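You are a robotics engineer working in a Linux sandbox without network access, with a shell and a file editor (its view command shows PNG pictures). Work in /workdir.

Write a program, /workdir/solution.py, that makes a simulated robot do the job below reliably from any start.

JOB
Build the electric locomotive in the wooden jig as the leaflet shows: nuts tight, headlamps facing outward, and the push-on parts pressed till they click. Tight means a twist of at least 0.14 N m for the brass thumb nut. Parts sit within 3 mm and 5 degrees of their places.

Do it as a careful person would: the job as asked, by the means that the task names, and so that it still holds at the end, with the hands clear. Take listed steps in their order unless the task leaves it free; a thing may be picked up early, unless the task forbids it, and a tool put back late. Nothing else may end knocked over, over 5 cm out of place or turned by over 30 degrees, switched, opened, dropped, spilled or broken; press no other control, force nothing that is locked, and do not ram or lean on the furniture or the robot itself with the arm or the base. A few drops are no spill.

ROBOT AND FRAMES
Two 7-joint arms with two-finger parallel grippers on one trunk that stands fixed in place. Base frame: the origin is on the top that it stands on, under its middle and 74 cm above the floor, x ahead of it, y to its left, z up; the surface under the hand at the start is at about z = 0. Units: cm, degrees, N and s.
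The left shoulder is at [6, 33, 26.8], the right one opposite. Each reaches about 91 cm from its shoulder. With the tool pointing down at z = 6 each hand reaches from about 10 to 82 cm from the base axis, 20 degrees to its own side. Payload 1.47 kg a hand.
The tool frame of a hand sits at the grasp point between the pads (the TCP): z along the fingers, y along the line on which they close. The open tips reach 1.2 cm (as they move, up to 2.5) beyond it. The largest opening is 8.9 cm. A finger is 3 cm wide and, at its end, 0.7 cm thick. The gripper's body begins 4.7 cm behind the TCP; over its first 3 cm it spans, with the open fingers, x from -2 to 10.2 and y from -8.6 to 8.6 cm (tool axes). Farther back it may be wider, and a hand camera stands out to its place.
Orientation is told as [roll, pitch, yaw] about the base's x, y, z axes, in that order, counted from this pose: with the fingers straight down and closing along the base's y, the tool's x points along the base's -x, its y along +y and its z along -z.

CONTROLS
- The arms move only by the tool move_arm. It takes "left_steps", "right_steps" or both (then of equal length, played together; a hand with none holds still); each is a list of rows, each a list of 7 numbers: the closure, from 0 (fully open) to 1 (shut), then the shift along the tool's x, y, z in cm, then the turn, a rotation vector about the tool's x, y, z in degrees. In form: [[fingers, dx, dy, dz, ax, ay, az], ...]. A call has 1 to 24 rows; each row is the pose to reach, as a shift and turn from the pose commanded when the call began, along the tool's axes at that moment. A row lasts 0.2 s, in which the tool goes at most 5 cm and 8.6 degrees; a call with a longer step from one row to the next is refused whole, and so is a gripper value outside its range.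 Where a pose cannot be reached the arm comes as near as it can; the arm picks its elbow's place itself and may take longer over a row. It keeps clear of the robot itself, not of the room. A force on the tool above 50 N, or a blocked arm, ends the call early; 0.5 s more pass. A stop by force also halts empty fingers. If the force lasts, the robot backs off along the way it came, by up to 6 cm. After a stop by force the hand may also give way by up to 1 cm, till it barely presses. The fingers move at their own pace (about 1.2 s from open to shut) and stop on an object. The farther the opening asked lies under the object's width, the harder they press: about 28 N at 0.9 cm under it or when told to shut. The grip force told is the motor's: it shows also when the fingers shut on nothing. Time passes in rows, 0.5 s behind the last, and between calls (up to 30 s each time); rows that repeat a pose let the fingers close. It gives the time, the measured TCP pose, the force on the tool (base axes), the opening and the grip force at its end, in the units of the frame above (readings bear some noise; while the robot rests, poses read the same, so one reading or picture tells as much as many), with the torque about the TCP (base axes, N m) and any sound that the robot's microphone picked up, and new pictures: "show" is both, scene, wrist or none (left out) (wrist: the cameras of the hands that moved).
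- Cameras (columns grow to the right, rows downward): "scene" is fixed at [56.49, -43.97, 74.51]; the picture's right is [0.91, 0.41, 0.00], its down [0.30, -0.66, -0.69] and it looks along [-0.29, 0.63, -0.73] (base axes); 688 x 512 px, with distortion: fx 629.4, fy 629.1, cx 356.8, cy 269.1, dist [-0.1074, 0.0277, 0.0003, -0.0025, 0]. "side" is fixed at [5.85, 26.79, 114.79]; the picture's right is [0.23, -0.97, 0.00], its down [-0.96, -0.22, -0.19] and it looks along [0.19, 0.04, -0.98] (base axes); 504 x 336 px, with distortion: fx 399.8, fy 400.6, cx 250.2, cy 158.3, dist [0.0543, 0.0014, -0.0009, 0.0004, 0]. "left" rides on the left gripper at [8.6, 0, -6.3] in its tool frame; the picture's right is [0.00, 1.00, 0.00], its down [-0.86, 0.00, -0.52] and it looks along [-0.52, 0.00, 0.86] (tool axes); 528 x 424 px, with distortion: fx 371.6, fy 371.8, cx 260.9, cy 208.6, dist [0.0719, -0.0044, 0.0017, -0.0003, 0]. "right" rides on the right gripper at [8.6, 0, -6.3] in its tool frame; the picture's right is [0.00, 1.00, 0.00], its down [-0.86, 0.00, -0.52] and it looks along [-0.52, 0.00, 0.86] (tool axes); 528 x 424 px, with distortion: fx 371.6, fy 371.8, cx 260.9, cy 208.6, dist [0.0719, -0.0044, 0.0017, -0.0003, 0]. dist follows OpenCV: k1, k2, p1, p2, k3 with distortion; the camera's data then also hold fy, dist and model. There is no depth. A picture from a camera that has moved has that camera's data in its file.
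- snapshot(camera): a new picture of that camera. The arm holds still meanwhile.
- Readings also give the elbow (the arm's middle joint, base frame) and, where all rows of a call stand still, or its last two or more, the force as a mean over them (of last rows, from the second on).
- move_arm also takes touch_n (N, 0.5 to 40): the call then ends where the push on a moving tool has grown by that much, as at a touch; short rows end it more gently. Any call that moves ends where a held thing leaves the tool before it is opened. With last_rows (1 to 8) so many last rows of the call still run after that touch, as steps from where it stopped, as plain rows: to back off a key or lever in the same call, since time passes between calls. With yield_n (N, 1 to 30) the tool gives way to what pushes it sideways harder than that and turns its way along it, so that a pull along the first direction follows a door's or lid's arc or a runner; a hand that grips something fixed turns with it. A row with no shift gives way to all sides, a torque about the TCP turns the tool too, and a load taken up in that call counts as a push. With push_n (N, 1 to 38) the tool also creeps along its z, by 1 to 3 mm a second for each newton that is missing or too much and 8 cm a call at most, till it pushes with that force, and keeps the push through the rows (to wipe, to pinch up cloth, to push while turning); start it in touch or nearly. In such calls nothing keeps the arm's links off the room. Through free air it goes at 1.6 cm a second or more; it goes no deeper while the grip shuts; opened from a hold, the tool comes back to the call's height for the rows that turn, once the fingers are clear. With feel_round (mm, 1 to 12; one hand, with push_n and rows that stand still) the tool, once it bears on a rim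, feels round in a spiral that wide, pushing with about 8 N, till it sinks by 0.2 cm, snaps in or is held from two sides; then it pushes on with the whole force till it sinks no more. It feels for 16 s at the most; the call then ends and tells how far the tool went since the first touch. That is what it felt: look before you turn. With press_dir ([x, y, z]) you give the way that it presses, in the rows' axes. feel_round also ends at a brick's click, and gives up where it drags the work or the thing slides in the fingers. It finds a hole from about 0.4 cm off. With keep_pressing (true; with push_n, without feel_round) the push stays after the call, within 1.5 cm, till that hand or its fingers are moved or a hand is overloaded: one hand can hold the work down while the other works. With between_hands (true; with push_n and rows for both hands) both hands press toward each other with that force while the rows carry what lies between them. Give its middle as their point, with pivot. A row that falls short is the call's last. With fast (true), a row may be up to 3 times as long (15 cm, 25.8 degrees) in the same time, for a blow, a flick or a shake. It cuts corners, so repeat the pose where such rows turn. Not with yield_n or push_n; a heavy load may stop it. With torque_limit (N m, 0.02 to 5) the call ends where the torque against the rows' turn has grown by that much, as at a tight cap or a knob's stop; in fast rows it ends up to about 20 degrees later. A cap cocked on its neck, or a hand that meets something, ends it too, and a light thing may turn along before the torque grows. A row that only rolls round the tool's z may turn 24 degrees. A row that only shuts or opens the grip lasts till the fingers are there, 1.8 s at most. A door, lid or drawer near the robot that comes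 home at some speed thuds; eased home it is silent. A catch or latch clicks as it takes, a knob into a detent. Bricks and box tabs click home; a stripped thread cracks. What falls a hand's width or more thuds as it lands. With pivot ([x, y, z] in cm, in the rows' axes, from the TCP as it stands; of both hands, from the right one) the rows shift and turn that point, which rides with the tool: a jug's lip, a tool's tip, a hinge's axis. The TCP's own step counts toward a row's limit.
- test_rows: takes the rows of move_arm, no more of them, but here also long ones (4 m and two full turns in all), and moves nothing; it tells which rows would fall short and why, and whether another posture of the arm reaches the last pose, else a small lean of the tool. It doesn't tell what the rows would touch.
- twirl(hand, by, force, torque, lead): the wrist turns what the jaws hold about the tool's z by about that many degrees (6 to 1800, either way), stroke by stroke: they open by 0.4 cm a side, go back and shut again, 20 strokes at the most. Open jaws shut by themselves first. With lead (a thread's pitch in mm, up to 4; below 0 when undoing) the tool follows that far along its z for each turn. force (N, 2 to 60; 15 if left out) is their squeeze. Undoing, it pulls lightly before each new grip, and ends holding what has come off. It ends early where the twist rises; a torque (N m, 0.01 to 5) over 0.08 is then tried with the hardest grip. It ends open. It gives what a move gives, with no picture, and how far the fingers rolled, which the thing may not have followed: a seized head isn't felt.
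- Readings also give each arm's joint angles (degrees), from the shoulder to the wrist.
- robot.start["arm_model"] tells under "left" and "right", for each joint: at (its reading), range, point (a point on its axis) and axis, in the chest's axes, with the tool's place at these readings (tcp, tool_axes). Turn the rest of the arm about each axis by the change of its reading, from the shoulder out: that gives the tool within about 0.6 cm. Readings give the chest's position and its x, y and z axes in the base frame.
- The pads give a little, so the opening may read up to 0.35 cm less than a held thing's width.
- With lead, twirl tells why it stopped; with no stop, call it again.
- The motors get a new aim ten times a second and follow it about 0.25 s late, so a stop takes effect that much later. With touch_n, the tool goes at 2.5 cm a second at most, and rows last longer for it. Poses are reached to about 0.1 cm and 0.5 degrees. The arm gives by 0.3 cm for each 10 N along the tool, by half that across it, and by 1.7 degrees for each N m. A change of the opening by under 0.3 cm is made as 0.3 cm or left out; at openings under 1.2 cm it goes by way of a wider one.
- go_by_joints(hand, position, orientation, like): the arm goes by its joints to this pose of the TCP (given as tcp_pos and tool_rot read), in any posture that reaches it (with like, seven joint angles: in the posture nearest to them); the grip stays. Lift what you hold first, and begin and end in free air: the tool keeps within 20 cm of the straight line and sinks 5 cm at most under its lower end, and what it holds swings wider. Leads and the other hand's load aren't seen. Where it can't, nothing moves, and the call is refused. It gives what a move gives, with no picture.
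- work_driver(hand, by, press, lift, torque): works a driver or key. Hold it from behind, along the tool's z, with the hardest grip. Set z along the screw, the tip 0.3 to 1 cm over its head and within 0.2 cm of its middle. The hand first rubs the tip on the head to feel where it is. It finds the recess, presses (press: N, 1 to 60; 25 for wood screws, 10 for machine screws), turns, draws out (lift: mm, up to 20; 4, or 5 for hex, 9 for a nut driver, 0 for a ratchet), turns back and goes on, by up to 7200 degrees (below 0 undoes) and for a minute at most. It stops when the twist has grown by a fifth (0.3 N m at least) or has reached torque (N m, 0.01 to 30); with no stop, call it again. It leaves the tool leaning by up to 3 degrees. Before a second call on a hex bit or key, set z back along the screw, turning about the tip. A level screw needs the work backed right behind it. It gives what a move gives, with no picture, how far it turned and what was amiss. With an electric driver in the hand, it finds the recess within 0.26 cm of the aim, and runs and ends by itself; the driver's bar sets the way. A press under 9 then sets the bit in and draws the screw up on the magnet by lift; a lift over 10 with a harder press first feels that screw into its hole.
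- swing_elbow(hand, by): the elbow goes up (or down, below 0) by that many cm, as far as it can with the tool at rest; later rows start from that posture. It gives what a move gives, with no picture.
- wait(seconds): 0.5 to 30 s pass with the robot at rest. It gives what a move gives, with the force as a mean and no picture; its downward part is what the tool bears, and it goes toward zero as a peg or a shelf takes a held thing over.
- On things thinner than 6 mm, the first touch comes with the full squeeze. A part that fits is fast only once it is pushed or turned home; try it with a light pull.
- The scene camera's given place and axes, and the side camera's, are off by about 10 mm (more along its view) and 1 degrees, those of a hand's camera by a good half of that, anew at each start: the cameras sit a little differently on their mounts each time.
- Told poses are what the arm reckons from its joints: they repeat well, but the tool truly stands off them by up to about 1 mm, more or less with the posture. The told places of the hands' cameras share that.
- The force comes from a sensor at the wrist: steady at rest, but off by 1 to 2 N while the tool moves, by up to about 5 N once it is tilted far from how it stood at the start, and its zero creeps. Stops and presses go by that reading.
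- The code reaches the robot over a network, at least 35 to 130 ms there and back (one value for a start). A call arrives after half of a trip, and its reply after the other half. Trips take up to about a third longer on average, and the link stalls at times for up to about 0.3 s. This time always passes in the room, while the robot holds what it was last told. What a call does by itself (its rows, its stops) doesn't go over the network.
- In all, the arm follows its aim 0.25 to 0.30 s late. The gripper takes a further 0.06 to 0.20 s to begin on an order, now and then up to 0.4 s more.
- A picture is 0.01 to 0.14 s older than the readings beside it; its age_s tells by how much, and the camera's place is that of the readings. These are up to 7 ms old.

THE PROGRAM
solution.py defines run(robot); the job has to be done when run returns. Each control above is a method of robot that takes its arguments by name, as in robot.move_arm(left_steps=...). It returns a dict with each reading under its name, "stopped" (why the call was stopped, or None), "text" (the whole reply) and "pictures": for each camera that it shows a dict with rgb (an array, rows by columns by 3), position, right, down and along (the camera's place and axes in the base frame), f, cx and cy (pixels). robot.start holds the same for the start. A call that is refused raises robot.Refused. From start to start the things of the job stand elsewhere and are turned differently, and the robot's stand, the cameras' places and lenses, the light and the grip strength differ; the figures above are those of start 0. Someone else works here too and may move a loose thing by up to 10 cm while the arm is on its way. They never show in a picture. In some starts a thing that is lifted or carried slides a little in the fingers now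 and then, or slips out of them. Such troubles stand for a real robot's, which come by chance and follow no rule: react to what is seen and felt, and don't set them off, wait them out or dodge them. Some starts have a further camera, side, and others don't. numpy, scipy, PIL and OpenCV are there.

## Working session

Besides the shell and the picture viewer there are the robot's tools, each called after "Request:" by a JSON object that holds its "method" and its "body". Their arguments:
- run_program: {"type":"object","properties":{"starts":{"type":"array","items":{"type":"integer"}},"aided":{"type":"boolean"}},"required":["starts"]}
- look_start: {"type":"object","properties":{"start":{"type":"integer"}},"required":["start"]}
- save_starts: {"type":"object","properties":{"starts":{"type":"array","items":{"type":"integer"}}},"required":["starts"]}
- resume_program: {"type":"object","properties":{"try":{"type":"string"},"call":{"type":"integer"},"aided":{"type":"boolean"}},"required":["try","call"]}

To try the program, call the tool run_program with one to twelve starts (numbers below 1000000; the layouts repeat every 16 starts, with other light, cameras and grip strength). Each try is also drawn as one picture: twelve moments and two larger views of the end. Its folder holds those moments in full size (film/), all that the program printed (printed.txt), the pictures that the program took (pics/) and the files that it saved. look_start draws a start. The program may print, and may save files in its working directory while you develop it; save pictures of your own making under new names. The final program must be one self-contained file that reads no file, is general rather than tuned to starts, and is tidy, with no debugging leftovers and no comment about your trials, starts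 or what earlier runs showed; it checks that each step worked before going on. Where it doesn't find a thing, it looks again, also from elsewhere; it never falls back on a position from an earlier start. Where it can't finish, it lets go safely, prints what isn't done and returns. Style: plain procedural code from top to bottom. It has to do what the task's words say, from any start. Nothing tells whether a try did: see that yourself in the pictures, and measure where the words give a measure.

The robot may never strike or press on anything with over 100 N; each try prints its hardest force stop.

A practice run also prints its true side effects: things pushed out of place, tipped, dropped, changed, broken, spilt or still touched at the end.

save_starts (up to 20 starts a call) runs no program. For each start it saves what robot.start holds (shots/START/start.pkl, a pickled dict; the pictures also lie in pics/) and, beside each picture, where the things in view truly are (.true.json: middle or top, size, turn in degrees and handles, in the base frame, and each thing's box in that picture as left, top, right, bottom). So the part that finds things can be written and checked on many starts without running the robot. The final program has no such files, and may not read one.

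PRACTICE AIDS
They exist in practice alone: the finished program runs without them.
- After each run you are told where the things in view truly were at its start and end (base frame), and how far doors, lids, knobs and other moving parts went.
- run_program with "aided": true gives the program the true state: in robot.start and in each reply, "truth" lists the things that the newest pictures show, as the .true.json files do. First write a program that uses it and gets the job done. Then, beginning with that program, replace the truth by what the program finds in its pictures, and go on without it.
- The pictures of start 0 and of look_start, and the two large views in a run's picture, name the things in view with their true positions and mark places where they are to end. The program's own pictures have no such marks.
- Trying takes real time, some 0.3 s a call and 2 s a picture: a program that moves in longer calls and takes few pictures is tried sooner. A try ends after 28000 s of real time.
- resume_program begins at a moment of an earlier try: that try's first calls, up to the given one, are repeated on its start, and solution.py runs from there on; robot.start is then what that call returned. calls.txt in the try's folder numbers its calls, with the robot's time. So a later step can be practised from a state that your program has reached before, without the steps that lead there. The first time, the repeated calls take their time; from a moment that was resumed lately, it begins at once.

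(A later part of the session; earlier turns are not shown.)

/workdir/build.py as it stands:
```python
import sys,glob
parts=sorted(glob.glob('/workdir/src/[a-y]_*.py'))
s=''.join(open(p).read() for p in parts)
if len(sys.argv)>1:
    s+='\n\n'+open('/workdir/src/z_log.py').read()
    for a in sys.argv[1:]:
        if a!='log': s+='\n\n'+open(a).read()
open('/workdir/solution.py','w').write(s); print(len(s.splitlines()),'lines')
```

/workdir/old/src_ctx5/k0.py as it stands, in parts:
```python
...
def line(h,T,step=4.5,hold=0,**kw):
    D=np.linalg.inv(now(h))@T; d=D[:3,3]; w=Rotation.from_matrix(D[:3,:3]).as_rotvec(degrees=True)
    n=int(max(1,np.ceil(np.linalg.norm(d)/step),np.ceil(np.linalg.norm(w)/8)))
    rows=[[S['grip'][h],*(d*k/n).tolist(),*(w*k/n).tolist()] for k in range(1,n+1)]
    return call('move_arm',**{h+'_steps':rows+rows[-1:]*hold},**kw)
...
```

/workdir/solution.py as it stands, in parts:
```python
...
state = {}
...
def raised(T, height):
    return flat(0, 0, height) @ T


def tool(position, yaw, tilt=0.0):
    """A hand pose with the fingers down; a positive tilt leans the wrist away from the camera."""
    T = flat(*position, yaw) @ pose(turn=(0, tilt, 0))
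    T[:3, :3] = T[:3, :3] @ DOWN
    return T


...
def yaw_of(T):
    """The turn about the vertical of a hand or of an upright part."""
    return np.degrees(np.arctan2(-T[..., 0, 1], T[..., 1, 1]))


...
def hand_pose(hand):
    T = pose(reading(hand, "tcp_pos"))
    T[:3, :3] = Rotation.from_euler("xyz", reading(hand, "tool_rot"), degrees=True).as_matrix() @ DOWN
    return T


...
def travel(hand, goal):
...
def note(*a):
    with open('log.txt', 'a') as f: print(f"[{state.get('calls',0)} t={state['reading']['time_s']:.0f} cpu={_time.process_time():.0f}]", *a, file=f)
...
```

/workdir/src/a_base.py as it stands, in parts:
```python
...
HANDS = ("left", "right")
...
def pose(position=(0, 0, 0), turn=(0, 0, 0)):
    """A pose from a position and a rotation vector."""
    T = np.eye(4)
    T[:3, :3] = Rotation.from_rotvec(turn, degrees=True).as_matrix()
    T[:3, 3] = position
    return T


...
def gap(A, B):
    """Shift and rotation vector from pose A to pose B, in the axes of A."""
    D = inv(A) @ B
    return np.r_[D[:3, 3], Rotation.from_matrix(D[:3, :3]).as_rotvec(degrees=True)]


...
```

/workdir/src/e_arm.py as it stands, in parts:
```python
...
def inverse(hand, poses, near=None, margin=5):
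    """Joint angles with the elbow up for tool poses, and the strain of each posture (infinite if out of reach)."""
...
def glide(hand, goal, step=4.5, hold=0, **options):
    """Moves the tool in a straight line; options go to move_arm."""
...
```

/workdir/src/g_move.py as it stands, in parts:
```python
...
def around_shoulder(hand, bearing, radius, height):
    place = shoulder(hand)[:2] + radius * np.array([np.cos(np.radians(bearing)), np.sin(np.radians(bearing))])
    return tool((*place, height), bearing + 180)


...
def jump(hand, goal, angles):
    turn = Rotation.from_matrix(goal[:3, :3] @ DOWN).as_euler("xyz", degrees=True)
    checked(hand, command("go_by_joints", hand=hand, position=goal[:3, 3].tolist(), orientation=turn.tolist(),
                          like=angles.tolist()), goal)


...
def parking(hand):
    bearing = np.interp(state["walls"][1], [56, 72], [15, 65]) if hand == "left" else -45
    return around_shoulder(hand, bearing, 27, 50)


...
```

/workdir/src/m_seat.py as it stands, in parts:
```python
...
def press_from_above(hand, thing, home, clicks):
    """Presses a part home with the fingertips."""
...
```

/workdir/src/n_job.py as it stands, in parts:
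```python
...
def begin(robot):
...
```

```bash
cd /workdir && cat > x_b.py <<'E'
_fit_part = fit_part
def fit_part(goal):
    hand, thing = state['held']['hand'], state['held']['thing']
    _fit_part(goal)
    if thing['kind'] == 'roof' and int(_os.getcwd().split('start')[-1].split('/')[0]) % 4 == 0:
        note('EXTRA cab test'); c = state['clicks']
        home = tool(thing['pose'][:3, 3], yaw_of(hand_pose(hand)))
        travel(hand, raised(home, 9)); press_from_above(hand, thing, home, c); note('EXTRA clicks', state['clicks'] - c)
E
grep -n "getcwd\|cwd" runs/018_start12/printed.txt | head -2; sed -i "s/int(_os.getcwd().split('start')\[-1\].split('\/')\[0\]) % 4 == 0/int(abs(state['things'][0]['pose'][0, 3]) * 10) % 3 == 0/" x_b.py; cat x_b.py; python build.py x_b.py; python -c "
import solution"
```

```text
_fit_part = fit_part
def fit_part(goal):
    hand, thing = state['held']['hand'], state['held']['thing']
    _fit_part(goal)
    if thing['kind'] == 'roof' and int(abs(state['things'][0]['pose'][0, 3]) * 10) % 3 == 0:
        note('EXTRA cab test'); c = state['clicks']
        home = tool(thing['pose'][:3, 3], yaw_of(hand_pose(hand)))
        travel(hand, raised(home, 9)); press_from_above(hand, thing, home, c); note('EXTRA clicks', state['clicks'] - c)
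2188 lines
```

Request:
{"method": "run_program", "body": {"starts": [16,17,18,19,20,21,22,23], "aided": true}}

```text
start 16: the program ran to its end; ended at 1342 s after 738 calls; force stops 0; side effects: none; picture: runs/019_start16/film.png
truly, at the start (base frame, cm): cast chassis block middle [21.3, 32.6, 2.8], turned -82.0 degrees; red driving wheelset middle [29.3, 45.8, 1.4], turned -105.0 degrees; red driving wheelset middle [34.4, 57.9, 1.4], turned -113.0 degrees; twin-worm motor middle [19.1, 53.9, 1.0], turned 3.0 degrees; black footplate middle [42.7, 9.2, 1.1], turned 91.0 degrees; round ballast disc middle [62.4, 65.9, 0.7], turned -16.0 degrees; round ballast disc middle [49.2, 73.4, 0.7], turned 44.0 degrees; locomotive cab middle [45.4, 32.0, 2.6], turned 32.0 degrees; red bonnet middle [30.3, -6.0, 2.0], turned 168.0 degrees; red bonnet middle [34.2, 15.3, 2.0], turned -21.0 degrees; hook coupling middle [43.9, 41.9, 0.8], turned 41.0 degrees; hook coupling middle [48.5, 53.3, 0.8], turned -127.0 degrees; brass thumb nut middle [10.7, 59.7, 0.6], turned -17.0 degrees; brass thumb nut middle [37.2, 66.0, 0.6], turned 40.0 degrees; green decoder board middle [61.2, 56.5, 0.9], turned 7.0 degrees; small loudspeaker middle [15.7, 44.7, 0.7], turned -2.0 degrees
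truly, at the end (base frame, cm): cast chassis block middle [32.0, 32.0, 5.4], turned 90.0 degrees; red driving wheelset middle [32.0, 28.4, 3.7], turned 90.0 degrees; twin-worm motor middle [32.0, 32.0, 4.8], turned -90.0 degrees; black footplate middle [32.0, 32.1, 5.2], turned -90.0 degrees; round ballast disc middle [31.9, 38.4, 6.4], turned 73.0 degrees; round ballast disc middle [32.0, 25.7, 6.4], turned 102.0 degrees; locomotive cab middle [45.4, 32.0, 2.6], turned 32.0 degrees; red bonnet middle [30.3, -6.0, 2.0], turned 168.0 degrees; red bonnet middle [34.2, 15.3, 2.0], turned -21.0 degrees; hook coupling middle [43.9, 41.9, 0.8], turned 41.0 degrees; hook coupling middle [48.5, 53.3, 0.8], turned -127.0 degrees; brass thumb nut middle [32.0, 25.6, 7.6], turned -139.0 degrees; brass thumb nut middle [37.6, 66.3, 0.6], turned 39.0 degrees; green decoder board middle [61.2, 56.5, 0.9], turned 7.0 degrees; small loudspeaker middle [15.7, 44.7, 0.7], turned -2.0 degrees; grey cab roof middle [15.3, -11.0, 1.4], turned -115.0 degrees
Trying again, as the right arm stopped on its way: None.
Trying again, as the right arm stopped on its way: None.
Trying again, as the nut has slid in the fingers.
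Trying again, as the nut has slid in the fingers.
Trying again, as the nut has slid in the fingers.
Trying again, as the nut has slid in the fingers.
Trying again, as the nut has slid in the fingers.
Trying again, as the nut has slid in the fingers.
Trying again, as the nut has slid in the fingers.
Trying again, as the nut has slid in the fingers.
Trying again, as the nut has slid in the fingers.
Trying again, as the nut has slid in the fingers.
Giving up, as the nut is not where it was.
Not done: a nut is not fitted; a board is not fitted; a speaker is not fitted; a cab is not fitted; a bonnet is not fitted; a coupling is not fitted; a roof is not fitted; a pantograph is not fitted; a lamp is not fitted.

start 17: the program ran to its end; ended at 1492 s after 671 calls; force stops 0; side effects: none; picture: runs/019_start17/film.png
truly, at the start (base frame, cm): cast chassis block middle [30.4, 0.0, 2.8], turned -111.0 degrees; red driving wheelset middle [21.7, 16.8, 1.4], turned -74.0 degrees; red driving wheelset middle [19.6, 23.5, 1.4], turned -105.0 degrees; twin-worm motor middle [19.8, 10.6, 1.0], turned 171.0 degrees; black footplate middle [32.2, -26.5, 1.1], turned -105.0 degrees; round ballast disc middle [35.0, 44.9, 0.7], turned 159.0 degrees; round ballast disc middle [28.3, 18.1, 0.7], turned 54.0 degrees; locomotive cab middle [14.1, 1.0, 2.6], turned 125.0 degrees; red bonnet middle [21.6, -22.8, 2.0], turned 108.0 degrees; red bonnet middle [13.6, -44.6, 2.0], turned -161.0 degrees; hook coupling middle [12.2, -9.7, 0.8], turned 97.0 degrees; hook coupling middle [10.7, 16.9, 0.8], turned 136.0 degrees; brass thumb nut middle [11.1, 12.5, 0.6], turned 86.0 degrees; brass thumb nut middle [40.4, 13.7, 0.6], turned -41.0 degrees; green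 decoder board middle [39.4, 34.8, 0.9], turned -174.0 degrees; small loudspeaker middle [-0.1, 15.9, 0.7], turned 30.0 degrees
truly, at the end (base frame, cm): cast chassis block middle [22.0, -2.9, 5.4], turned 90.0 degrees; red driving wheelset middle [22.0, 0.7, 3.7], turned -90.0 degrees; red driving wheelset middle [21.9, -6.5, 3.7], turned -90.0 degrees; twin-worm motor middle [22.0, -2.9, 4.8], turned -90.0 degrees; black footplate middle [22.0, -3.0, 5.2], turned -90.0 degrees; round ballast disc middle [22.0, -9.3, 6.4], turned 91.0 degrees; round ballast disc middle [22.1, 3.5, 6.4], turned 149.0 degrees; locomotive cab middle [14.1, 1.0, 2.6], turned 125.0 degrees; red bonnet middle [21.6, -22.8, 2.0], turned 108.0 degrees; red bonnet middle [13.6, -44.6, 2.0], turned -161.0 degrees; hook coupling middle [12.2, -9.7, 0.8], turned 97.0 degrees; hook coupling middle [10.7, 16.9, 0.8], turned 136.0 degrees; brass thumb nut middle [22.0, -9.3, 7.6], turned 56.0 degrees; brass thumb nut middle [22.0, 3.5, 7.6], turned 171.0 degrees; green decoder board middle [22.0, -3.0, 6.6], turned -90.0 degrees; small loudspeaker middle [26.7, -0.5, 1.3], turned -109.0 degrees
Trying again, as the wheelset slipped out of the fingers.
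Trying again, as the motor slipped out of the fingers.
Trying again, as the speaker slipped out of the fingers.
Trying again, as the speaker is not where it was.
Trying again, as the speaker cannot be reached.
Trying again, as the speaker cannot be reached.
Trying again, as the speaker cannot be reached.
Trying again, as the speaker cannot be reached.
Trying again, as the speaker cannot be reached.
Trying again, as the speaker cannot be reached.
Trying again, as the speaker cannot be reached.
Trying again, as the speaker cannot be reached.
Giving up, as the speaker cannot be reached.
Not done: a speaker is not fitted; a cab is not fitted; a bonnet is not fitted; a coupling is not fitted; a roof is not fitted; a pantograph is not fitted; a lamp is not fitted.

start 18: the program ran to its end; ended at 1817 s after 984 calls; force stops 0; side effects: none; picture: runs/019_start18/film.png
truly, at the start (base frame, cm): cast chassis block middle [38.8, 43.6, 2.8], turned 112.0 degrees; red driving wheelset middle [30.6, 49.8, 1.4], turned -77.0 degrees; red driving wheelset middle [23.6, 50.6, 1.4], turned -89.0 degrees; twin-worm motor middle [11.0, 51.3, 1.0], turned 88.0 degrees; black footplate middle [43.1, 18.1, 1.1], turned -96.0 degrees; round ballast disc middle [13.7, 61.3, 0.7], turned 42.0 degrees; round ballast disc middle [47.0, 46.2, 0.7], turned 86.0 degrees; locomotive cab middle [23.3, 32.3, 2.6], turned 110.0 degrees; red bonnet middle [33.1, 16.7, 2.0], turned 131.0 degrees; red bonnet middle [25.7, 3.7, 2.0], turned -122.0 degrees; hook coupling middle [25.8, 38.6, 0.8], turned -168.0 degrees; hook coupling middle [28.0, 44.6, 0.8], turned -44.0 degrees; brass thumb nut middle [47.2, 53.7, 0.6], turned 20.0 degrees; brass thumb nut middle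 [50.9, 73.6, 0.6], turned 46.0 degrees; green decoder board middle [26.5, 59.8, 0.9], turned -105.0 degrees; small loudspeaker middle [47.2, 64.8, 0.7], turned -87.0 degrees
truly, at the end (base frame, cm): cast chassis block middle [32.0, 32.0, 5.4], turned 90.0 degrees; red driving wheelset middle [31.9, 28.3, 3.7], turned 90.0 degrees; red driving wheelset middle [31.9, 35.6, 3.7], turned -90.0 degrees; twin-worm motor middle [31.9, 32.0, 4.8], turned -90.0 degrees; black footplate middle [31.9, 31.9, 5.2], turned -90.0 degrees; round ballast disc middle [31.9, 25.6, 6.4], turned -149.0 degrees; locomotive cab middle [31.9, 31.9, 8.3], turned 89.0 degrees; red bonnet middle [31.9, 38.0, 7.6], turned 90.0 degrees; red bonnet middle [31.9, 25.8, 7.6], turned -90.0 degrees; hook coupling middle [31.9, 20.6, 5.3], turned -91.0 degrees; hook coupling middle [32.0, 43.2, 5.3], turned 89.0 degrees; brass thumb nut middle [31.9, 38.4, 7.6], turned -144.0 degrees; brass thumb nut middle [32.0, 25.6, 7.6], turned -103.0 degrees; green decoder board middle [31.9, 31.9, 6.6], turned -90.0 degrees; small loudspeaker middle [31.9, 31.9, 7.4], turned -161.0 degrees; grey cab roof middle [31.9, 31.9, 11.7], turned -91.0 degrees
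Trying again, as the fingers did not get the coupling as they should.
Trying again, as the fingers met something on their way to the coupling.
Trying again, as the fingers did not get the coupling as they should.
Trying again, as the nut has slid in the fingers.
Trying again, as the nut has slid in the fingers.
Trying again, as the nut has slid in the fingers.
The locomotive is built.

start 19: the program ran to its end; ended at 438 s after 281 calls; force stops 0; side effects: none; picture: runs/019_start19/film.png
truly, at the start (base frame, cm): cast chassis block middle [42.7, 8.0, 2.8], turned 81.0 degrees; red driving wheelset middle [20.0, 9.3, 1.4], turned -109.0 degrees; red driving wheelset middle [28.6, 22.1, 1.4], turned -89.0 degrees; twin-worm motor middle [37.6, 23.2, 1.0], turned 43.0 degrees; black footplate middle [39.6, -21.8, 1.1], turned -177.0 degrees; round ballast disc middle [63.3, 25.6, 0.7], turned 21.0 degrees; round ballast disc middle [12.7, 21.4, 0.7], turned -141.0 degrees; locomotive cab middle [17.1, -23.7, 2.6], turned -148.0 degrees; red bonnet middle [37.7, -41.6, 2.0], turned -116.0 degrees; red bonnet middle [58.1, -33.7, 2.0], turned -138.0 degrees; hook coupling middle [26.7, -12.2, 0.8], turned -109.0 degrees; hook coupling middle [24.8, 15.4, 0.8], turned -169.0 degrees; brass thumb nut middle [34.7, 34.2, 0.6], turned -139.0 degrees; brass thumb nut middle [34.0, 14.5, 0.6], turned -13.0 degrees; green decoder board middle [22.0, 34.2, 0.9], turned 148.0 degrees; small loudspeaker middle [50.6, 1.7, 0.7], turned -85.0 degrees
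truly, at the end (base frame, cm): cast chassis block middle [32.0, -3.0, 5.4], turned -90.0 degrees; red driving wheelset middle [32.0, 0.6, 3.7], turned -90.0 degrees; red driving wheelset middle [32.0, -6.6, 3.7], turned -90.0 degrees; twin-worm motor middle [31.9, -3.0, 4.8], turned 90.0 degrees; black footplate middle [31.9, -3.0, 5.2], turned 90.0 degrees; round ballast disc middle [32.0, -9.4, 6.4], turned -165.0 degrees; round ballast disc middle [12.7, 21.4, 0.7], turned -141.0 degrees; locomotive cab middle [17.1, -23.7, 2.6], turned -148.0 degrees; red bonnet middle [37.7, -41.6, 2.0], turned -116.0 degrees; red bonnet middle [58.1, -33.7, 2.0], turned -138.0 degrees; hook coupling middle [18.7, -12.2, 0.8], turned 179.0 degrees; hook coupling middle [24.8, 15.4, 0.8], turned -169.0 degrees; brass thumb nut middle [34.7, 34.2, 0.6], turned -139.0 degrees; brass thumb nut middle [34.0, 14.5, 0.6], turned -13.0 degrees; green decoder board middle [22.0, 34.2, 0.9], turned 148.0 degrees; small loudspeaker middle [50.6, 1.7, 0.7], turned -85.0 degrees
Trying again, as the right arm stopped on its way: None.
Trying again, as the right arm stopped on its way: None.
Trying again, as the right arm stopped on its way: None.
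Trying again, as the right arm stopped on its way: None.
Trying again, as the right arm stopped on its way: None.
Trying again, as the right arm stopped on its way: None.
Trying again, as the right arm stopped on its way: None.
Trying again, as the right arm stopped on its way: None.
Trying again, as the right arm stopped on its way: None.
Trying again, as the right arm stopped on its way: None.
Giving up, as the right arm stopped on its way: None.
Not done: a disc is not fitted; a nut is not fitted; a board is not fitted; a speaker is not fitted; a cab is not fitted; a bonnet is not fitted; a coupling is not fitted; a roof is not fitted; a pantograph is not fitted; a lamp is not fitted.

start 20: the program ran to its end; ended at 1894 s after 1077 calls; force stops 0; side effects: none; picture: runs/019_start20/film.png
truly, at the start (base frame, cm): cast chassis block middle [45.0, 4.0, 2.8], turned -93.0 degrees; red driving wheelset middle [18.8, 3.5, 1.4], turned -98.0 degrees; red driving wheelset middle [32.6, 17.1, 1.4], turned -70.0 degrees; twin-worm motor middle [21.8, 16.1, 1.0], turned 142.0 degrees; black footplate middle [40.8, -22.2, 1.1], turned -89.0 degrees; round ballast disc middle [30.5, 23.9, 0.7], turned 97.0 degrees; round ballast disc middle [13.8, 14.7, 0.7], turned 69.0 degrees; locomotive cab middle [24.6, -7.0, 2.6], turned 80.0 degrees; red bonnet middle [50.2, -46.6, 2.0], turned -110.0 degrees; red bonnet middle [35.8, -39.6, 2.0], turned -152.0 degrees; hook coupling middle [62.0, 21.6, 0.8], turned 61.0 degrees; hook coupling middle [35.4, 35.5, 0.8], turned 109.0 degrees; brass thumb nut middle [18.8, 26.3, 0.6], turned -41.0 degrees; brass thumb nut middle [39.3, 14.5, 0.6], turned 153.0 degrees; green decoder board middle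 [24.4, 2.6, 0.9], turned 169.0 degrees; small loudspeaker middle [48.0, 30.1, 0.7], turned 22.0 degrees
truly, at the end (base frame, cm): cast chassis block middle [32.0, -8.0, 5.4], turned -90.0 degrees; red driving wheelset middle [31.9, -11.6, 3.7], turned -90.0 degrees; red driving wheelset middle [31.9, -4.3, 3.7], turned 90.0 degrees; twin-worm motor middle [31.9, -8.0, 4.8], turned -90.0 degrees; black footplate middle [31.9, -7.9, 5.2], turned -90.0 degrees; round ballast disc middle [31.9, -1.6, 6.4], turned 20.0 degrees; round ballast disc middle [31.9, -14.4, 6.4], turned 177.0 degrees; locomotive cab middle [31.9, -7.9, 8.3], turned -90.0 degrees; red bonnet middle [31.9, -1.9, 7.6], turned 90.0 degrees; red bonnet middle [31.9, -14.1, 7.6], turned -90.0 degrees; hook coupling middle [31.9, -19.3, 5.3], turned -90.0 degrees; hook coupling middle [31.9, 3.4, 5.3], turned 90.0 degrees; brass thumb nut middle [32.0, -14.4, 7.6], turned -75.0 degrees; brass thumb nut middle [32.0, -1.6, 7.6], turned 140.0 degrees; green decoder board middle [31.9, -7.9, 6.6], turned 90.0 degrees; small loudspeaker middle [31.9, -7.9, 7.4], turned -163.0 degrees
Trying again, as the wheelset has slid in the fingers.
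Trying again, as the right arm stopped on its way: None.
Trying again, as the fingers did not get the lamp as they should.
Trying again, as the right arm stopped on its way: None.
Trying again, as the fingers did not get the lamp as they should.
Trying again, as the right arm stopped on its way: None.
Trying again, as the fingers did not get the lamp as they should.
Trying again, as the right arm stopped on its way: None.
Trying again, as the fingers did not get the lamp as they should.
Trying again, as the right arm stopped on its way: None.
Trying again, as the fingers did not get the lamp as they should.
Giving up, as the right arm stopped on its way: None.
Not done: a lamp is not fitted.

start 21: the program ran to its end; ended at 958 s after 588 calls; force stops 0; side effects: none; picture: runs/019_start21/film.png
truly, at the start (base frame, cm): cast chassis block middle [40.4, 29.5, 2.8], turned -83.0 degrees; red driving wheelset middle [36.8, 16.0, 1.4], turned -66.0 degrees; red driving wheelset middle [17.3, 35.4, 1.4], turned -125.0 degrees; twin-worm motor middle [19.1, -0.5, 1.0], turned 112.0 degrees; black footplate middle [40.4, -5.3, 1.1], turned -85.0 degrees; round ballast disc middle [51.4, 45.0, 0.7], turned 52.0 degrees; locomotive cab middle [38.0, -37.3, 2.6], turned 159.0 degrees; red bonnet middle [15.8, -23.9, 2.0], turned 21.0 degrees; red bonnet middle [31.2, -9.5, 2.0], turned -39.0 degrees; hook coupling middle [29.6, 28.7, 0.8], turned -61.0 degrees; hook coupling middle [25.4, 39.2, 0.8], turned -132.0 degrees; brass thumb nut middle [26.7, 34.0, 0.6], turned -10.0 degrees; brass thumb nut middle [32.3, 49.1, 0.6], turned -79.0 degrees; green decoder board middle [20.0, 41.9, 0.9], turned -9.0 degrees; small loudspeaker middle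 [17.9, 9.9, 0.7], turned -154.0 degrees; grey cab roof middle [54.3, -31.4, 1.4], turned 166.0 degrees
truly, at the end (base frame, cm): cast chassis block middle [27.0, 7.1, 5.4], turned 90.0 degrees; red driving wheelset middle [26.9, 10.6, 3.7], turned -90.0 degrees; red driving wheelset middle [26.9, 3.5, 3.7], turned -90.0 degrees; twin-worm motor middle [26.9, 7.0, 4.8], turned 90.0 degrees; black footplate middle [26.9, 7.0, 5.2], turned 90.0 degrees; round ballast disc middle [27.0, 0.7, 6.4], turned -44.0 degrees; round ballast disc middle [26.9, 13.5, 6.4], turned 21.0 degrees; locomotive cab middle [38.0, -37.3, 2.6], turned 159.0 degrees; red bonnet middle [15.8, -23.9, 2.0], turned 21.0 degrees; red bonnet middle [31.2, -9.5, 2.0], turned -39.0 degrees; hook coupling middle [29.6, 28.7, 0.8], turned -61.0 degrees; hook coupling middle [25.4, 39.2, 0.8], turned -132.0 degrees; brass thumb nut middle [26.7, 34.0, 0.6], turned -10.0 degrees; brass thumb nut middle [26.6, 13.1, 8.3], turned -174.0 degrees; green decoder board middle [20.0, 41.9, 0.9], turned -9.0 degrees; small loudspeaker middle [17.9, 9.9, 0.7], turned -154.0 degrees
Trying again, as the wheelset slipped out of the fingers.
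Trying again, as the motor has slid in the fingers.
Trying again, as the disc has slid in the fingers.
Trying again, as the disc slipped out of the fingers.
Trying again, as the disc slipped out of the fingers.
Trying again, as the nut slipped out of the fingers.
Trying again, as the nut has slid in the fingers.
Trying again, as the nut has slid in the fingers.
Trying again, as the nut has slid in the fingers.
Trying again, as the right arm has no clear way.
Trying again, as the right arm has no clear way.
Trying again, as the right arm has no clear way.
Trying again, as the right arm has no clear way.
Trying again, as the right arm has no clear way.
Trying again, as the right arm has no clear way.
Giving up, as the right arm has no clear way.
Not done: a nut is not fitted; a board is not fitted; a speaker is not fitted; a cab is not fitted; a bonnet is not fitted; a coupling is not fitted; a roof is not fitted; a pantograph is not fitted; a lamp is not fitted.

start 22: the program ran to its end; ended at 1551 s after 807 calls; force stops 0; side effects: none; picture: runs/019_start22/film.png
truly, at the start (base frame, cm): cast chassis block middle [43.6, 21.0, 2.8], turned 173.0 degrees; red driving wheelset middle [41.4, 11.7, 1.4], turned -120.0 degrees; red driving wheelset middle [26.9, 27.0, 1.4], turned -108.0 degrees; twin-worm motor middle [61.4, 23.2, 1.0], turned 172.0 degrees; black footplate middle [25.7, -12.3, 1.1], turned 175.0 degrees; round ballast disc middle [17.2, 30.9, 0.7], turned 69.0 degrees; round ballast disc middle [13.8, 10.6, 0.7], turned -22.0 degrees; locomotive cab middle [36.6, -42.7, 2.6], turned 139.0 degrees; red bonnet middle [26.3, -27.8, 2.0], turned -79.0 degrees; red bonnet middle [35.1, -23.8, 2.0], turned 33.0 degrees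; hook coupling middle [27.1, -4.3, 0.8], turned 79.0 degrees; hook coupling middle [27.7, 16.6, 0.8], turned 160.0 degrees; brass thumb nut middle [57.3, 29.6, 0.6], turned -24.0 degrees; brass thumb nut middle [27.5, 34.4, 0.6], turned 45.0 degrees; green decoder board middle [37.7, 50.3, 0.9], turned -39.0 degrees; small loudspeaker middle [41.0, 37.6, 0.7], turned -69.0 degrees
truly, at the end (base frame, cm): cast chassis block middle [32.0, 2.1, 5.4], turned -90.0 degrees; red driving wheelset middle [31.9, -1.5, 3.7], turned 90.0 degrees; red driving wheelset middle [31.9, 5.7, 3.7], turned -90.0 degrees; twin-worm motor middle [31.9, 2.1, 4.8], turned -90.0 degrees; black footplate middle [31.9, 2.0, 5.2], turned 90.0 degrees; round ballast disc middle [31.9, -4.4, 6.4], turned 48.0 degrees; round ballast disc middle [32.0, 8.5, 6.4], turned -148.0 degrees; locomotive cab middle [31.9, 2.0, 8.3], turned 90.0 degrees; red bonnet middle [31.9, -4.0, 7.6], turned -89.0 degrees; red bonnet middle [31.9, 8.2, 7.6], turned 91.0 degrees; hook coupling middle [17.9, 2.4, 0.6], turned 136.0 degrees; hook coupling middle [31.9, 13.3, 5.3], turned 90.0 degrees; brass thumb nut middle [32.0, -4.3, 7.6], turned -56.0 degrees; brass thumb nut middle [32.0, 8.5, 7.6], turned -45.0 degrees; green decoder board middle [31.9, 2.0, 6.6], turned 90.0 degrees; small loudspeaker middle [31.9, 2.0, 7.4], turned -97.0 degrees
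Trying again, as the coupling slipped out of the fingers.
Trying again, as the footplate cannot be reached.
Trying again, as the bonnet slipped out of the fingers.
Trying again, as the coupling is not where it was.
Trying again, as the coupling cannot be reached.
Trying again, as the coupling cannot be reached.
Trying again, as the coupling cannot be reached.
Trying again, as the coupling cannot be reached.
Trying again, as the coupling cannot be reached.
Trying again, as the coupling cannot be reached.
Trying again, as the coupling cannot be reached.
Trying again, as the coupling cannot be reached.
Trying again, as the coupling cannot be reached.
Giving up, as the coupling cannot be reached.
Not done: a coupling is not fitted; a roof is not fitted; a pantograph is not fitted; a lamp is not fitted.

start 23: the program ran to its end; ended at 1160 s after 634 calls; force stops 0; side effects: none; picture: runs/019_start23/film.png
truly, at the start (base frame, cm): cast chassis block middle [47.7, 7.4, 2.8], turned -74.0 degrees; red driving wheelset middle [30.8, 6.0, 1.4], turned -71.0 degrees; red driving wheelset middle [21.1, 17.6, 1.4], turned -104.0 degrees; twin-worm motor middle [37.6, 11.2, 1.0], turned -108.0 degrees; black footplate middle [47.6, -18.1, 1.1], turned -82.0 degrees; round ballast disc middle [14.7, 24.3, 0.7], turned -65.0 degrees; round ballast disc middle [37.0, 25.9, 0.7], turned 146.0 degrees; locomotive cab middle [25.5, -41.1, 2.6], turned 72.0 degrees; red bonnet middle [36.3, -23.4, 2.0], turned 115.0 degrees; red bonnet middle [52.1, -39.5, 2.0], turned 111.0 degrees; hook coupling middle [37.2, -9.0, 0.8], turned 32.0 degrees; hook coupling middle [47.3, 22.1, 0.8], turned 111.0 degrees; brass thumb nut middle [23.2, 2.6, 0.6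], turned 107.0 degrees; brass thumb nut middle [37.1, 19.1, 0.6], turned -4.0 degrees; green decoder board middle [50.1, 30.2, 0.9], turned 149.0 degrees; small loudspeaker middle [28.3, 16.3, 0.7], turned -141.0 degrees
truly, at the end (base frame, cm): cast chassis block middle [32.0, -8.0, 5.4], turned 90.0 degrees; red driving wheelset middle [32.0, -11.7, 3.7], turned 89.0 degrees; red driving wheelset middle [32.0, -4.4, 3.7], turned 90.0 degrees; twin-worm motor middle [32.0, -8.0, 4.8], turned -90.0 degrees; black footplate middle [32.0, -8.1, 5.2], turned -90.0 degrees; round ballast disc middle [32.0, -14.4, 6.4], turned -109.0 degrees; round ballast disc middle [32.0, -1.6, 6.4], turned -9.0 degrees; locomotive cab middle [25.5, -41.1, 2.6], turned 72.0 degrees; red bonnet middle [36.3, -23.4, 2.0], turned 115.0 degrees; red bonnet middle [52.1, -39.5, 2.0], turned 111.0 degrees; hook coupling middle [37.2, -9.0, 0.8], turned 32.0 degrees; hook coupling middle [47.3, 22.1, 0.8], turned 111.0 degrees; brass thumb nut middle [23.0, 2.6, 0.6], turned 106.0 degrees; brass thumb nut middle [32.0, -1.6, 7.6], turned -117.0 degrees; green decoder board middle [50.1, 30.2, 0.9], turned 149.0 degrees; small loudspeaker middle [28.3, 16.3, 0.7], turned -141.0 degrees
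Trying again, as the nut has slid in the fingers.
Trying again, as the nut has slid in the fingers.
Trying again, as the nut has slid in the fingers.
Trying again, as the nut has slid in the fingers.
Trying again, as the nut has slid in the fingers.
Trying again, as the nut has slid in the fingers.
Trying again, as the nut has slid in the fingers.
Trying again, as the nut has slid in the fingers.
Trying again, as the nut has slid in the fingers.
Trying again, as the nut has slid in the fingers.
Giving up, as the nut has slid in the fingers.
Not done: a nut is not fitted; a board is not fitted; a speaker is not fitted; a cab is not fitted; a bonnet is not fitted; a coupling is not fitted; a roof is not fitted; a pantograph is not fitted; a lamp is not fitted.
```

```bash
cd /workdir; cat > lg.sh <<'E'
#!/bin/bash
# lg.sh run from to : compact log of calls
awk -v a=$2 -v b=$3 '{n=substr($1,2)+0; if (n>=a && n<=b) print}' runs/$1/log.txt | sed "s/move_arm //; s/go_by_joints/joints/; s/; the commanded pose[^'\"]*\('s line[^\"]*\)\?//; s/ cpu=[0-9]*//; s/the force on the tool changed by as much as was asked/TOUCH/; s/ (right hand)//; s/ (left hand)//; s/\.0\b//g; s/, /,/g; s/   */ /g" | ( [ -z "$Q" ] && sed "s/q \[[^]]*\]//" || cat ) | ( [ -z "$M" ] && sed "s/M \[[^]]*\]//" || cat ) | cut -c1-${W:-260}
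E
grep -h "END\|SURVEY" runs/019_*/log.txt | cut -c1-200; for s in 16 19 20; do grep -n "TROUBLE the right arm stopped" runs/019_start$s/log.txt | head -3; done
```

```text
[46 t=58 cpu=37] SURVEY missing [] least [('roof', np.float64(0.47)), ('wheelset', np.float64(0.43)), ('wheelset', np.float64(0.42))] walls (np.float64(73.625), np.float64(96.125)) MB 356
[738 t=1342 cpu=143] END [] MB 356
[40 t=54 cpu=33] SURVEY missing [] least [('motor', np.float64(0.51)), ('coupling', np.float64(0.45)), ('pantograph', np.float64(0.44))] walls (np.float64(63.625), np.float64(61.625)) MB 309
[671 t=1492 cpu=202] END [] MB 309
[46 t=55 cpu=33] SURVEY missing [] least [('lamp', np.float64(0.48)), ('wheelset', np.float64(0.47)), ('wheelset', np.float64(0.46))] walls (np.float64(73.625), np.float64(96.625)) MB 379
[984 t=1816 cpu=184] END [] MB 379
[42 t=56 cpu=32] SURVEY missing [] least [('nut', np.float64(0.34)), ('disc', np.float64(0.3)), ('wheelset', np.float64(0.23))] walls (np.float64(72.625), np.float64(61.625)) MB 305
[281 t=438 cpu=68] END [] MB 305
[37 t=47 cpu=33] SURVEY missing [] least [('coupling', np.float64(0.53)), ('motor', np.float64(0.49)), ('wheelset', np.float64(0.37))] walls (np.float64(73.625), np.float64(56.125)) MB 324
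[1077 t=1894 cpu=207] END [] MB 324
[43 t=57 cpu=30] SURVEY missing [] least [('lamp', np.float64(0.47)), ('board', np.float64(0.46)), ('wheelset', np.float64(0.41))] walls (np.float64(69.125), np.float64(71.125)) MB 326
[588 t=958 cpu=137] END [] MB 326
[40 t=50 cpu=33] SURVEY missing [] least [('pantograph', np.float64(0.5)), ('wheelset', np.float64(0.48)), ('wheelset', np.float64(0.46))] walls (np.float64(73.125), np.float64(66.625)) MB 311
[807 t=1551 cpu=171] END [] MB 311
[37 t=47 cpu=35] SURVEY missing [] least [('wheelset', np.float64(0.38)), ('wheelset', np.float64(0.36)), ('pantograph', np.float64(0.35))] walls (np.float64(73.125), np.float64(56.625)) MB 301
[634 t=1160 cpu=130] END [] MB 301
88:[97 t=167 cpu=56] TROUBLE the right arm stopped on its way: None
118:[125 t=208 cpu=58] TROUBLE the right arm stopped on its way: None
304:[257 t=414 cpu=68] TROUBLE the right arm stopped on its way: None
307:[259 t=415 cpu=68] TROUBLE the right arm stopped on its way: None
310:[261 t=417 cpu=68] TROUBLE the right arm stopped on its way: None
953:[784 t=1523 cpu=155] TROUBLE the right arm stopped on its way: None
1010:[841 t=1594 cpu=163] TROUBLE the right arm stopped on its way: None
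1069:[900 t=1666 cpu=172] TROUBLE the right arm stopped on its way: None
```

```bash
cd /workdir && Q=1 ./lg.sh 019_start16 88 99; echo; Q=1 ./lg.sh 019_start16 122 126; echo; Q=1 ./lg.sh 019_start19 246 262; echo; Q=1 ./lg.sh 019_start20 778 786
```

```text
[88 t=158] > r (4,[1,0.06,-0.03,-17.17,0,0,-0]) tcp [19.29,8.44,21.94] [0,0,0] F [-0.5,-0.2,-1.8]  w 2.42 27.9 q [67,-6,5,125,1,61,-108] 
[89 t=161] > joints r tcp [16.67,0.31,21.98] [0,0,-107.9] F [0.1,0.1,-1.1]  w 2.42 27.8 q [70,-23,2,141,1,62,-1] 
[90 t=162] > joints r tcp [15.53,0.65,22.01] [0,-0.1,-105.7] F [0.4,-0.2,-1.8]  w 2.42 27.8 q [70,-23,3,141,1,62,-1] 
[91 t=162] TROUBLE joints was refused: it found no way there; nothing moved
[92 t=162] > r (1,[1,4.01,0.08,-1.88,0.01,0.13,-1.34]) tcp [16.82,4.54,23.87] [0,-0.2,-104.7] F [0.2,-0.5,-1]  w 2.42 28.3 q [70,-15,4,131,1,64,-2] 
[93 t=163] > r (1,[1,3.91,-0.03,-1.46,0.01,0.26,-1.92]) tcp [17.75,8.31,25.37] [0.2,0.2,-102.8] F [0.2,0.1,-1.3]  w 2.42 27.5 q [70,-9,4,122,0,66,-3] 
[94 t=164] > r (1,[1,3.95,0.25,-0.91,0.22,-0.11,-1.61]) tcp [18.83,12.04,26.28] [-0.2,0.3,-101.1] F [-0.2,0.7,-1.4]  w 2.42 27.6 q [69,-2,4,113,0,68,-5] 
[95 t=165] > r (1,[1,3.86,0.34,-0.54,-0.18,-0.18,-1.49]) tcp [19.93,15.83,26.87] [-0.1,-0.1,-99.8] F [-0.3,-0.3,-1.7]  w 2.42 27.5 q [69,6,5,103,0,71,-6] 
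[96 t=166] > r (1,[1,3.54,0.38,-0.07,-0.08,0.25,-1.77]) tcp [20.87,19.26,26.92] [0.2,0.3,-97.8] F [0.5,-0.1,-1.2]  w 2.42 27.4 q [69,13,6,94,-1,73,-7] 
[97 t=167] > r (1,[1,3.36,0.51,0.33,0.23,-0.11,-1.36]) tcp [21.29,20.43,26.75] [0.2,0.4,-97.3] F [-0.1,-0.3,-1.4]  w 2.42 28 q [69,15,6,91,-2,73,-8] 
[97 t=167] TROUBLE the right arm stopped on its way: None
[98 t=168] > r (3,[1,0,0,0,0,0,0]) tcp [21.28,20.41,26.76] [0.2,0.4,-97.3] F [-0.5,-0.4,-1.2]  w 2.42 27.9 q [69,15,6,91,-2,73,-8] 
[99 t=169] > r (3,[1,0.02,0.01,-2.2,-0,-0,-0]) tcp [21.26,20.41,29] [0.2,0.4,-97.3] F [0.1,-0.2,-1.8]  w 2.42 28.1 q [69,15,6,88,-2,77,-8] 

[122 t=205] > r (2,[1,1.98,-3.78,-0.63,-0.05,-0.18,-13.05]) tcp [21.74,17.05,11.61] [0,-0.1,-154.1] F [-0.3,-0.7,-1.6]  w 2.42 27.7 q [67,18,6,113,-2,49,48] 
[123 t=206] > r (2,[1,2.39,-3.03,-0.44,0.11,0.17,-13.23]) tcp [22.51,20.79,12.06] [-0.1,0.4,-140.9] F [-0.2,0,-1.6]  w 2.42 27.9 q [66,24,8,104,-4,52,37] 
[124 t=207] > r (2,[1,2.84,-2.23,-0.16,0.06,-0.3,-13.2]) tcp [23.34,24.34,12.25] [-0.1,-0.1,-127.8] F [-0.1,-0.1,-1.4]  w 2.42 28.2 q [65,31,10,93,-6,57,25] 
[125 t=208] > r (2,[1,2.79,-1.46,0.03,-0.02,0.23,-13.28]) tcp [23.49,25.41,12.24] [-0.2,0,-123.4] F [-0.4,0,-1.4]  w 2.42 27.2 q [65,33,10,90,-7,58,21] 
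[125 t=208] TROUBLE the right arm stopped on its way: None
[126 t=209] > r (3,[1,0,0,0,0,0,0]) tcp [23.5,25.38,12.23] [-0.2,0,-123.5] F [-0.3,-0.1,-1.3]  w 2.42 28 q [65,33,10,90,-6,58,21] 

[246 t=396] view 43 left inspect F [0,0.2,0]
[246 t=396] sight_assembly all 0.64 [-0.02 -0.01 0. -0. -0. 0.18]
[246 t=396] sight_assembly chassis 0.59 [-0. -0.01 0. 0. -0. 0.01]
[246 t=396] SITS_WELL disc 0.85 [ 0.01 -0.01 -0.03 -0.12 0. 0.02]
[246 t=396] PLAN disc right 9.7 False [12.64 21.44 0. ] [18.12 -0.12 0. ] w 3.4 tilt -20 up 1
[247 t=401] > joints l tcp [48.17,23.13,34] [0.3,-0.5,-149.4] F [-0.2,0.1,0.2]  w 6 0.1 q [17,-9,-3,108,0,81,44] 
[248 t=404] > joints l tcp [28.87,47.53,49.92] [0,0,-147.4] F [-0.2,0.1,0]  w 6 0 q [-31,-29,-1,98,0,111,1] 
[249 t=406] > joints r tcp [46.93,-34.41,39.45] [-1.9,-0.6,136.9] F [-0.2,0.2,-0.1]  w 6 0.1 q [-3,-13,0,103,2,89,40] 
[250 t=407] > joints r tcp [44.49,-0.82,25.33] [-2.1,-3.2,137.2] F [-0.2,0.1,0]  w 6 0 q [30,4,9,108,3,66,80] 
[251 t=407] TROUBLE joints was refused: it found no way there; nothing moved
[252 t=408] > r (2,[0.33,-5.9,-1.31,2.97,-0.08,-0.55,0.16]) tcp [41.07,4.27,22.81] [-2.1,-3.7,136.9] F [0.1,0.1,0.2]  w 6 0.1 q [34,7,12,110,3,62,88] 
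[253 t=409] > r (2,[0.33,-6.3,-0.35,3.15,-0.42,-0.46,-0]) tcp [36.64,9.09,20.11] [-1.8,-4.2,137] F [0,0,-0.4]  w 6 0 q [38,10,15,111,2,58,95] 
[254 t=411] > r (2,[0.33,-6.21,0.62,3.15,-0.49,-0.28,0.27]) tcp [31.58,13.04,17.35] [-1.2,-4.6,136.7] F [0.3,-0.1,-0.2]  w 6 0 q [43,13,18,112,0,54,103] 
[255 t=412] > r (2,[0.33,-6.14,1.52,3.11,-0,-0,0]) tcp [26.05,16.3,14.7] [-1.2,-4.5,136.6] F [0,0,0.1]  w 6 0 q [48,16,20,113,-2,50,112] 
[256 t=413] > r (2,[0.33,-5.95,2.54,3.11,-0.78,-0.42,0.32]) tcp [19.78,18.76,12.09] [-0.7,-5,136.4] F [-0.2,0.1,-0.5]  w 6 0.1 q [54,19,21,114,-4,46,120] 
[257 t=414] > r (2,[0.33,-4.45,2.7,2.68,-0.67,0,0.32]) tcp [16.21,19.65,10.56] [-0.1,-4.9,136.4] F [-0.4,0.3,0.1]  w 6 0.1 q [57,21,22,114,-5,44,125] 
[257 t=414] TROUBLE the right arm stopped on its way: None
[258 t=415] > r (2,[0.33,0,0,0,0,0,0]) tcp [16.22,19.65,10.58] [-0.2,-4.9,136.4] F [-0.1,0.3,0.1]  w 6 0 q [57,21,22,114,-5,44,125] 
[259 t=415] > r (5,[0.33,-0.34,-0.01,-3.99,0,-0,0]) tcp [16.22,19.65,10.58] [-0.2,-4.9,136.4] F [-0.1,0.3,0.2]  w 6 0.1 q [57,21,22,114,-5,44,125] 
[259 t=415] TROUBLE the right arm stopped on its way: None
[260 t=416] > r (2,[0.33,0,0,0,0,0,0]) tcp [16.22,19.65,10.58] [-0.2,-4.9,136.4] F [-0.2,0.2,0.2]  w 6 0.1 q [57,21,22,114,-5,44,125] 
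[261 t=417] > r (5,[0.33,-0.34,-0.01,-3.99,0,-0,0]) tcp [16.22,19.65,10.58] [-0.2,-4.9,136.4] F [-0.2,0.3,0.1]  w 6 0.2 q [57,21,22,114,-5,44,125] 
[261 t=417] TROUBLE the right arm stopped on its way: None
[262 t=418] > r (2,[0.33,0,0,0,0,0,0]) tcp [16.22,19.65,10.58] [-0.2,-4.9,136.4] F [-0.2,0.3,0.2]  w 6 0.1 q [57,21,22,114,-5,44,125] 

[778 t=1518] > r (1,[0.67,-0.19,-0.3,1.61,-0.85,-5.04,-1.27]) tcp [20.55,-30.29,16.6] [0.6,-9.7,154.1] F [-0.3,0.1,0]  w 2.84 0.1 q [3,-64,1,170,5,82,28] 
[779 t=1519] > r (1,[0.67,-0.27,-0.24,1.76,-0.78,-5.34,-1.2]) tcp [20.14,-29.81,14.89] [1.2,-15.4,155.3] F [-0.1,0.2,0]  w 2.84 0.1 q [3,-56,0,170,6,80,26] 
[780 t=1520] > r (1,[0.67,-0.19,-0.14,1.75,-0.21,-4.73,-0.68]) tcp [19.58,-29.44,13.24] [1.2,-20.3,156.1] F [-0.3,0.5,0]  w 2.84 0 q [4,-50,-2,170,7,78,24] 
[781 t=1521] > r (1,[0.67,-0.18,-0.11,1.82,-0,-4.89,-0.34]) tcp [18.82,-29.07,11.58] [1.1,-25,156.2] F [-0.2,0.4,-0.4]  w 2.84 0.1 q [4,-43,-3,171,8,76,22] 
[782 t=1521] > r (1,[0.67,-0.18,-0.07,1.86,0.08,-5.19,-0.45]) tcp [18.01,-28.62,10] [1.2,-30.1,156.6] F [-0.4,0,0]  w 2.84 0 q [5,-36,-4,171,9,73,20] 
[783 t=1522] > r (1,[0.67,-0.23,0.09,1.98,0.71,-5.04,-0.15]) tcp [16.88,-28.25,8.41] [-0.1,-35.3,156.5] F [-0.5,0.1,0.1]  w 2.84 0.1 q [5,-29,-7,171,11,71,17] 
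[784 t=1523] > r (1,[0.67,-0.23,0.18,1.99,-0.15,-4.7,-0.06]) tcp [16.46,-28.19,7.97] [0.2,-36.8,156.6] F [-0.6,0.1,-0.2]  w 2.84 0.1 q [5,-27,-7,171,11,71,16] 
[784 t=1523] TROUBLE the right arm stopped on its way: None
[785 t=1524] > r (2,[0.68,0,0,0,0,0,0]) tcp [16.42,-28.19,7.95] [0.2,-36.8,156.6] F [-0.5,0,-0.3]  w 2.84 0.1 q [5,-27,-7,171,11,71,16] 
[786 t=1526] > r (4,[0.68,-2.4,0.01,-3.2,0,-0,-0]) tcp [16.47,-28.17,11.95] [0.2,-36.7,156.5] F [-0.2,0.2,-0.1]  w 2.84 0.1 q [-15,-36,14,168,18,84,9] 
```

```bash
cd /workdir && ls runs/019_start16 | head -30; sed -n '95,99p' runs/019_start16/calls.txt | cut -c1-700; grep -h "refused" runs/019_*/log.txt | sed 's/.*TROUBLE//' | sort | uniq -c; grep -n "^\[97 " runs/019_start16/log.txt | cut -c1-500
```

```text
calls.txt
ck_0046_chassis.pkl.gz
ck_0076_chassis.pkl.gz
ck_0097_recover.pkl.gz
ck_0107_chassis.pkl.gz
ck_0125_recover.pkl.gz
ck_0134_chassis.pkl.gz
ck_0171_wheelset.pkl.gz
ck_0202_wheelset.pkl.gz
ck_0221_wheelset.pkl.gz
ck_0250_motor.pkl.gz
ck_0267_motor.pkl.gz
ck_0298_footplate.pkl.gz
ck_0333_disc.pkl.gz
ck_0364_disc.pkl.gz
ck_0394_nut.pkl.gz
ck_0410_recover.pkl.gz
ck_0420_nut.pkl.gz
ck_0436_recover.pkl.gz
ck_0446_nut.pkl.gz
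ck_0464_recover.pkl.gz
ck_0474_nut.pkl.gz
ck_0490_recover.pkl.gz
ck_0500_nut.pkl.gz
ck_0518_recover.pkl.gz
ck_0528_nut.pkl.gz
ck_0544_recover.pkl.gz
ck_0554_nut.pkl.gz
ck_0572_recover.pkl.gz
ck_0582_nut.pkl.gz
95 166.6 s move_arm
96 167.8 s move_arm
97 169.0 s move_arm
98 170.5 s move_arm
99 173.2 s go_by_joints
     21  go_by_joints was refused: it found no way there; nothing moved
87:[97 t=167 cpu=56]   > move_arm r (1, [1.0, 3.36, 0.51, 0.33, 0.23, -0.11, -1.36])  tcp [21.29, 20.43, 26.75] [0.2, 0.4, -97.3] F [-0.1, -0.3, -1.4] M [0.04, -0.02, 0.01] w 2.42 28.0 q [69, 15, 6, 91, -2, 73, -8] 
88:[97 t=167 cpu=56] TROUBLE the right arm stopped on its way: None
```

```bash
cd /workdir && cat > x_c.py <<'E'
def run(robot):
    begin(robot); state['walls']=(74,96)
    for hand in HANDS:
        T = around_shoulder(hand, 0, 33, 33); jump(hand, T, inverse(hand, T)[0][0])
    T=parking('left'); jump('left',T,inverse('left',T)[0][0])
    def T_(hand,goal,n=6):
        w=gap(hand_pose(hand),goal); r=robot.test_rows(**{hand+'_steps':[[0,*(w*k/n).tolist()] for k in range(1,n+1)]}); print({k:v for k,v in r.items() if k!='pictures'})
    T=tool((18,8,25),-100); jump('right',T,inverse('right',T)[0][0])
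    T_('right',tool((22,30,25),-100),22)
    T_('right',tool((6,33,25),-100),3)
    r=glide('right',tool((22,30,25),-100)); print(r['text'])
    r=glide('right',T); print(r['text'][:400])
    T_('right',tool((0,0,20),-100),4)
    T_('right',tool((10,-30,10),-150),4)
E
python build.py x_c.py
```

```text
2194 lines
```

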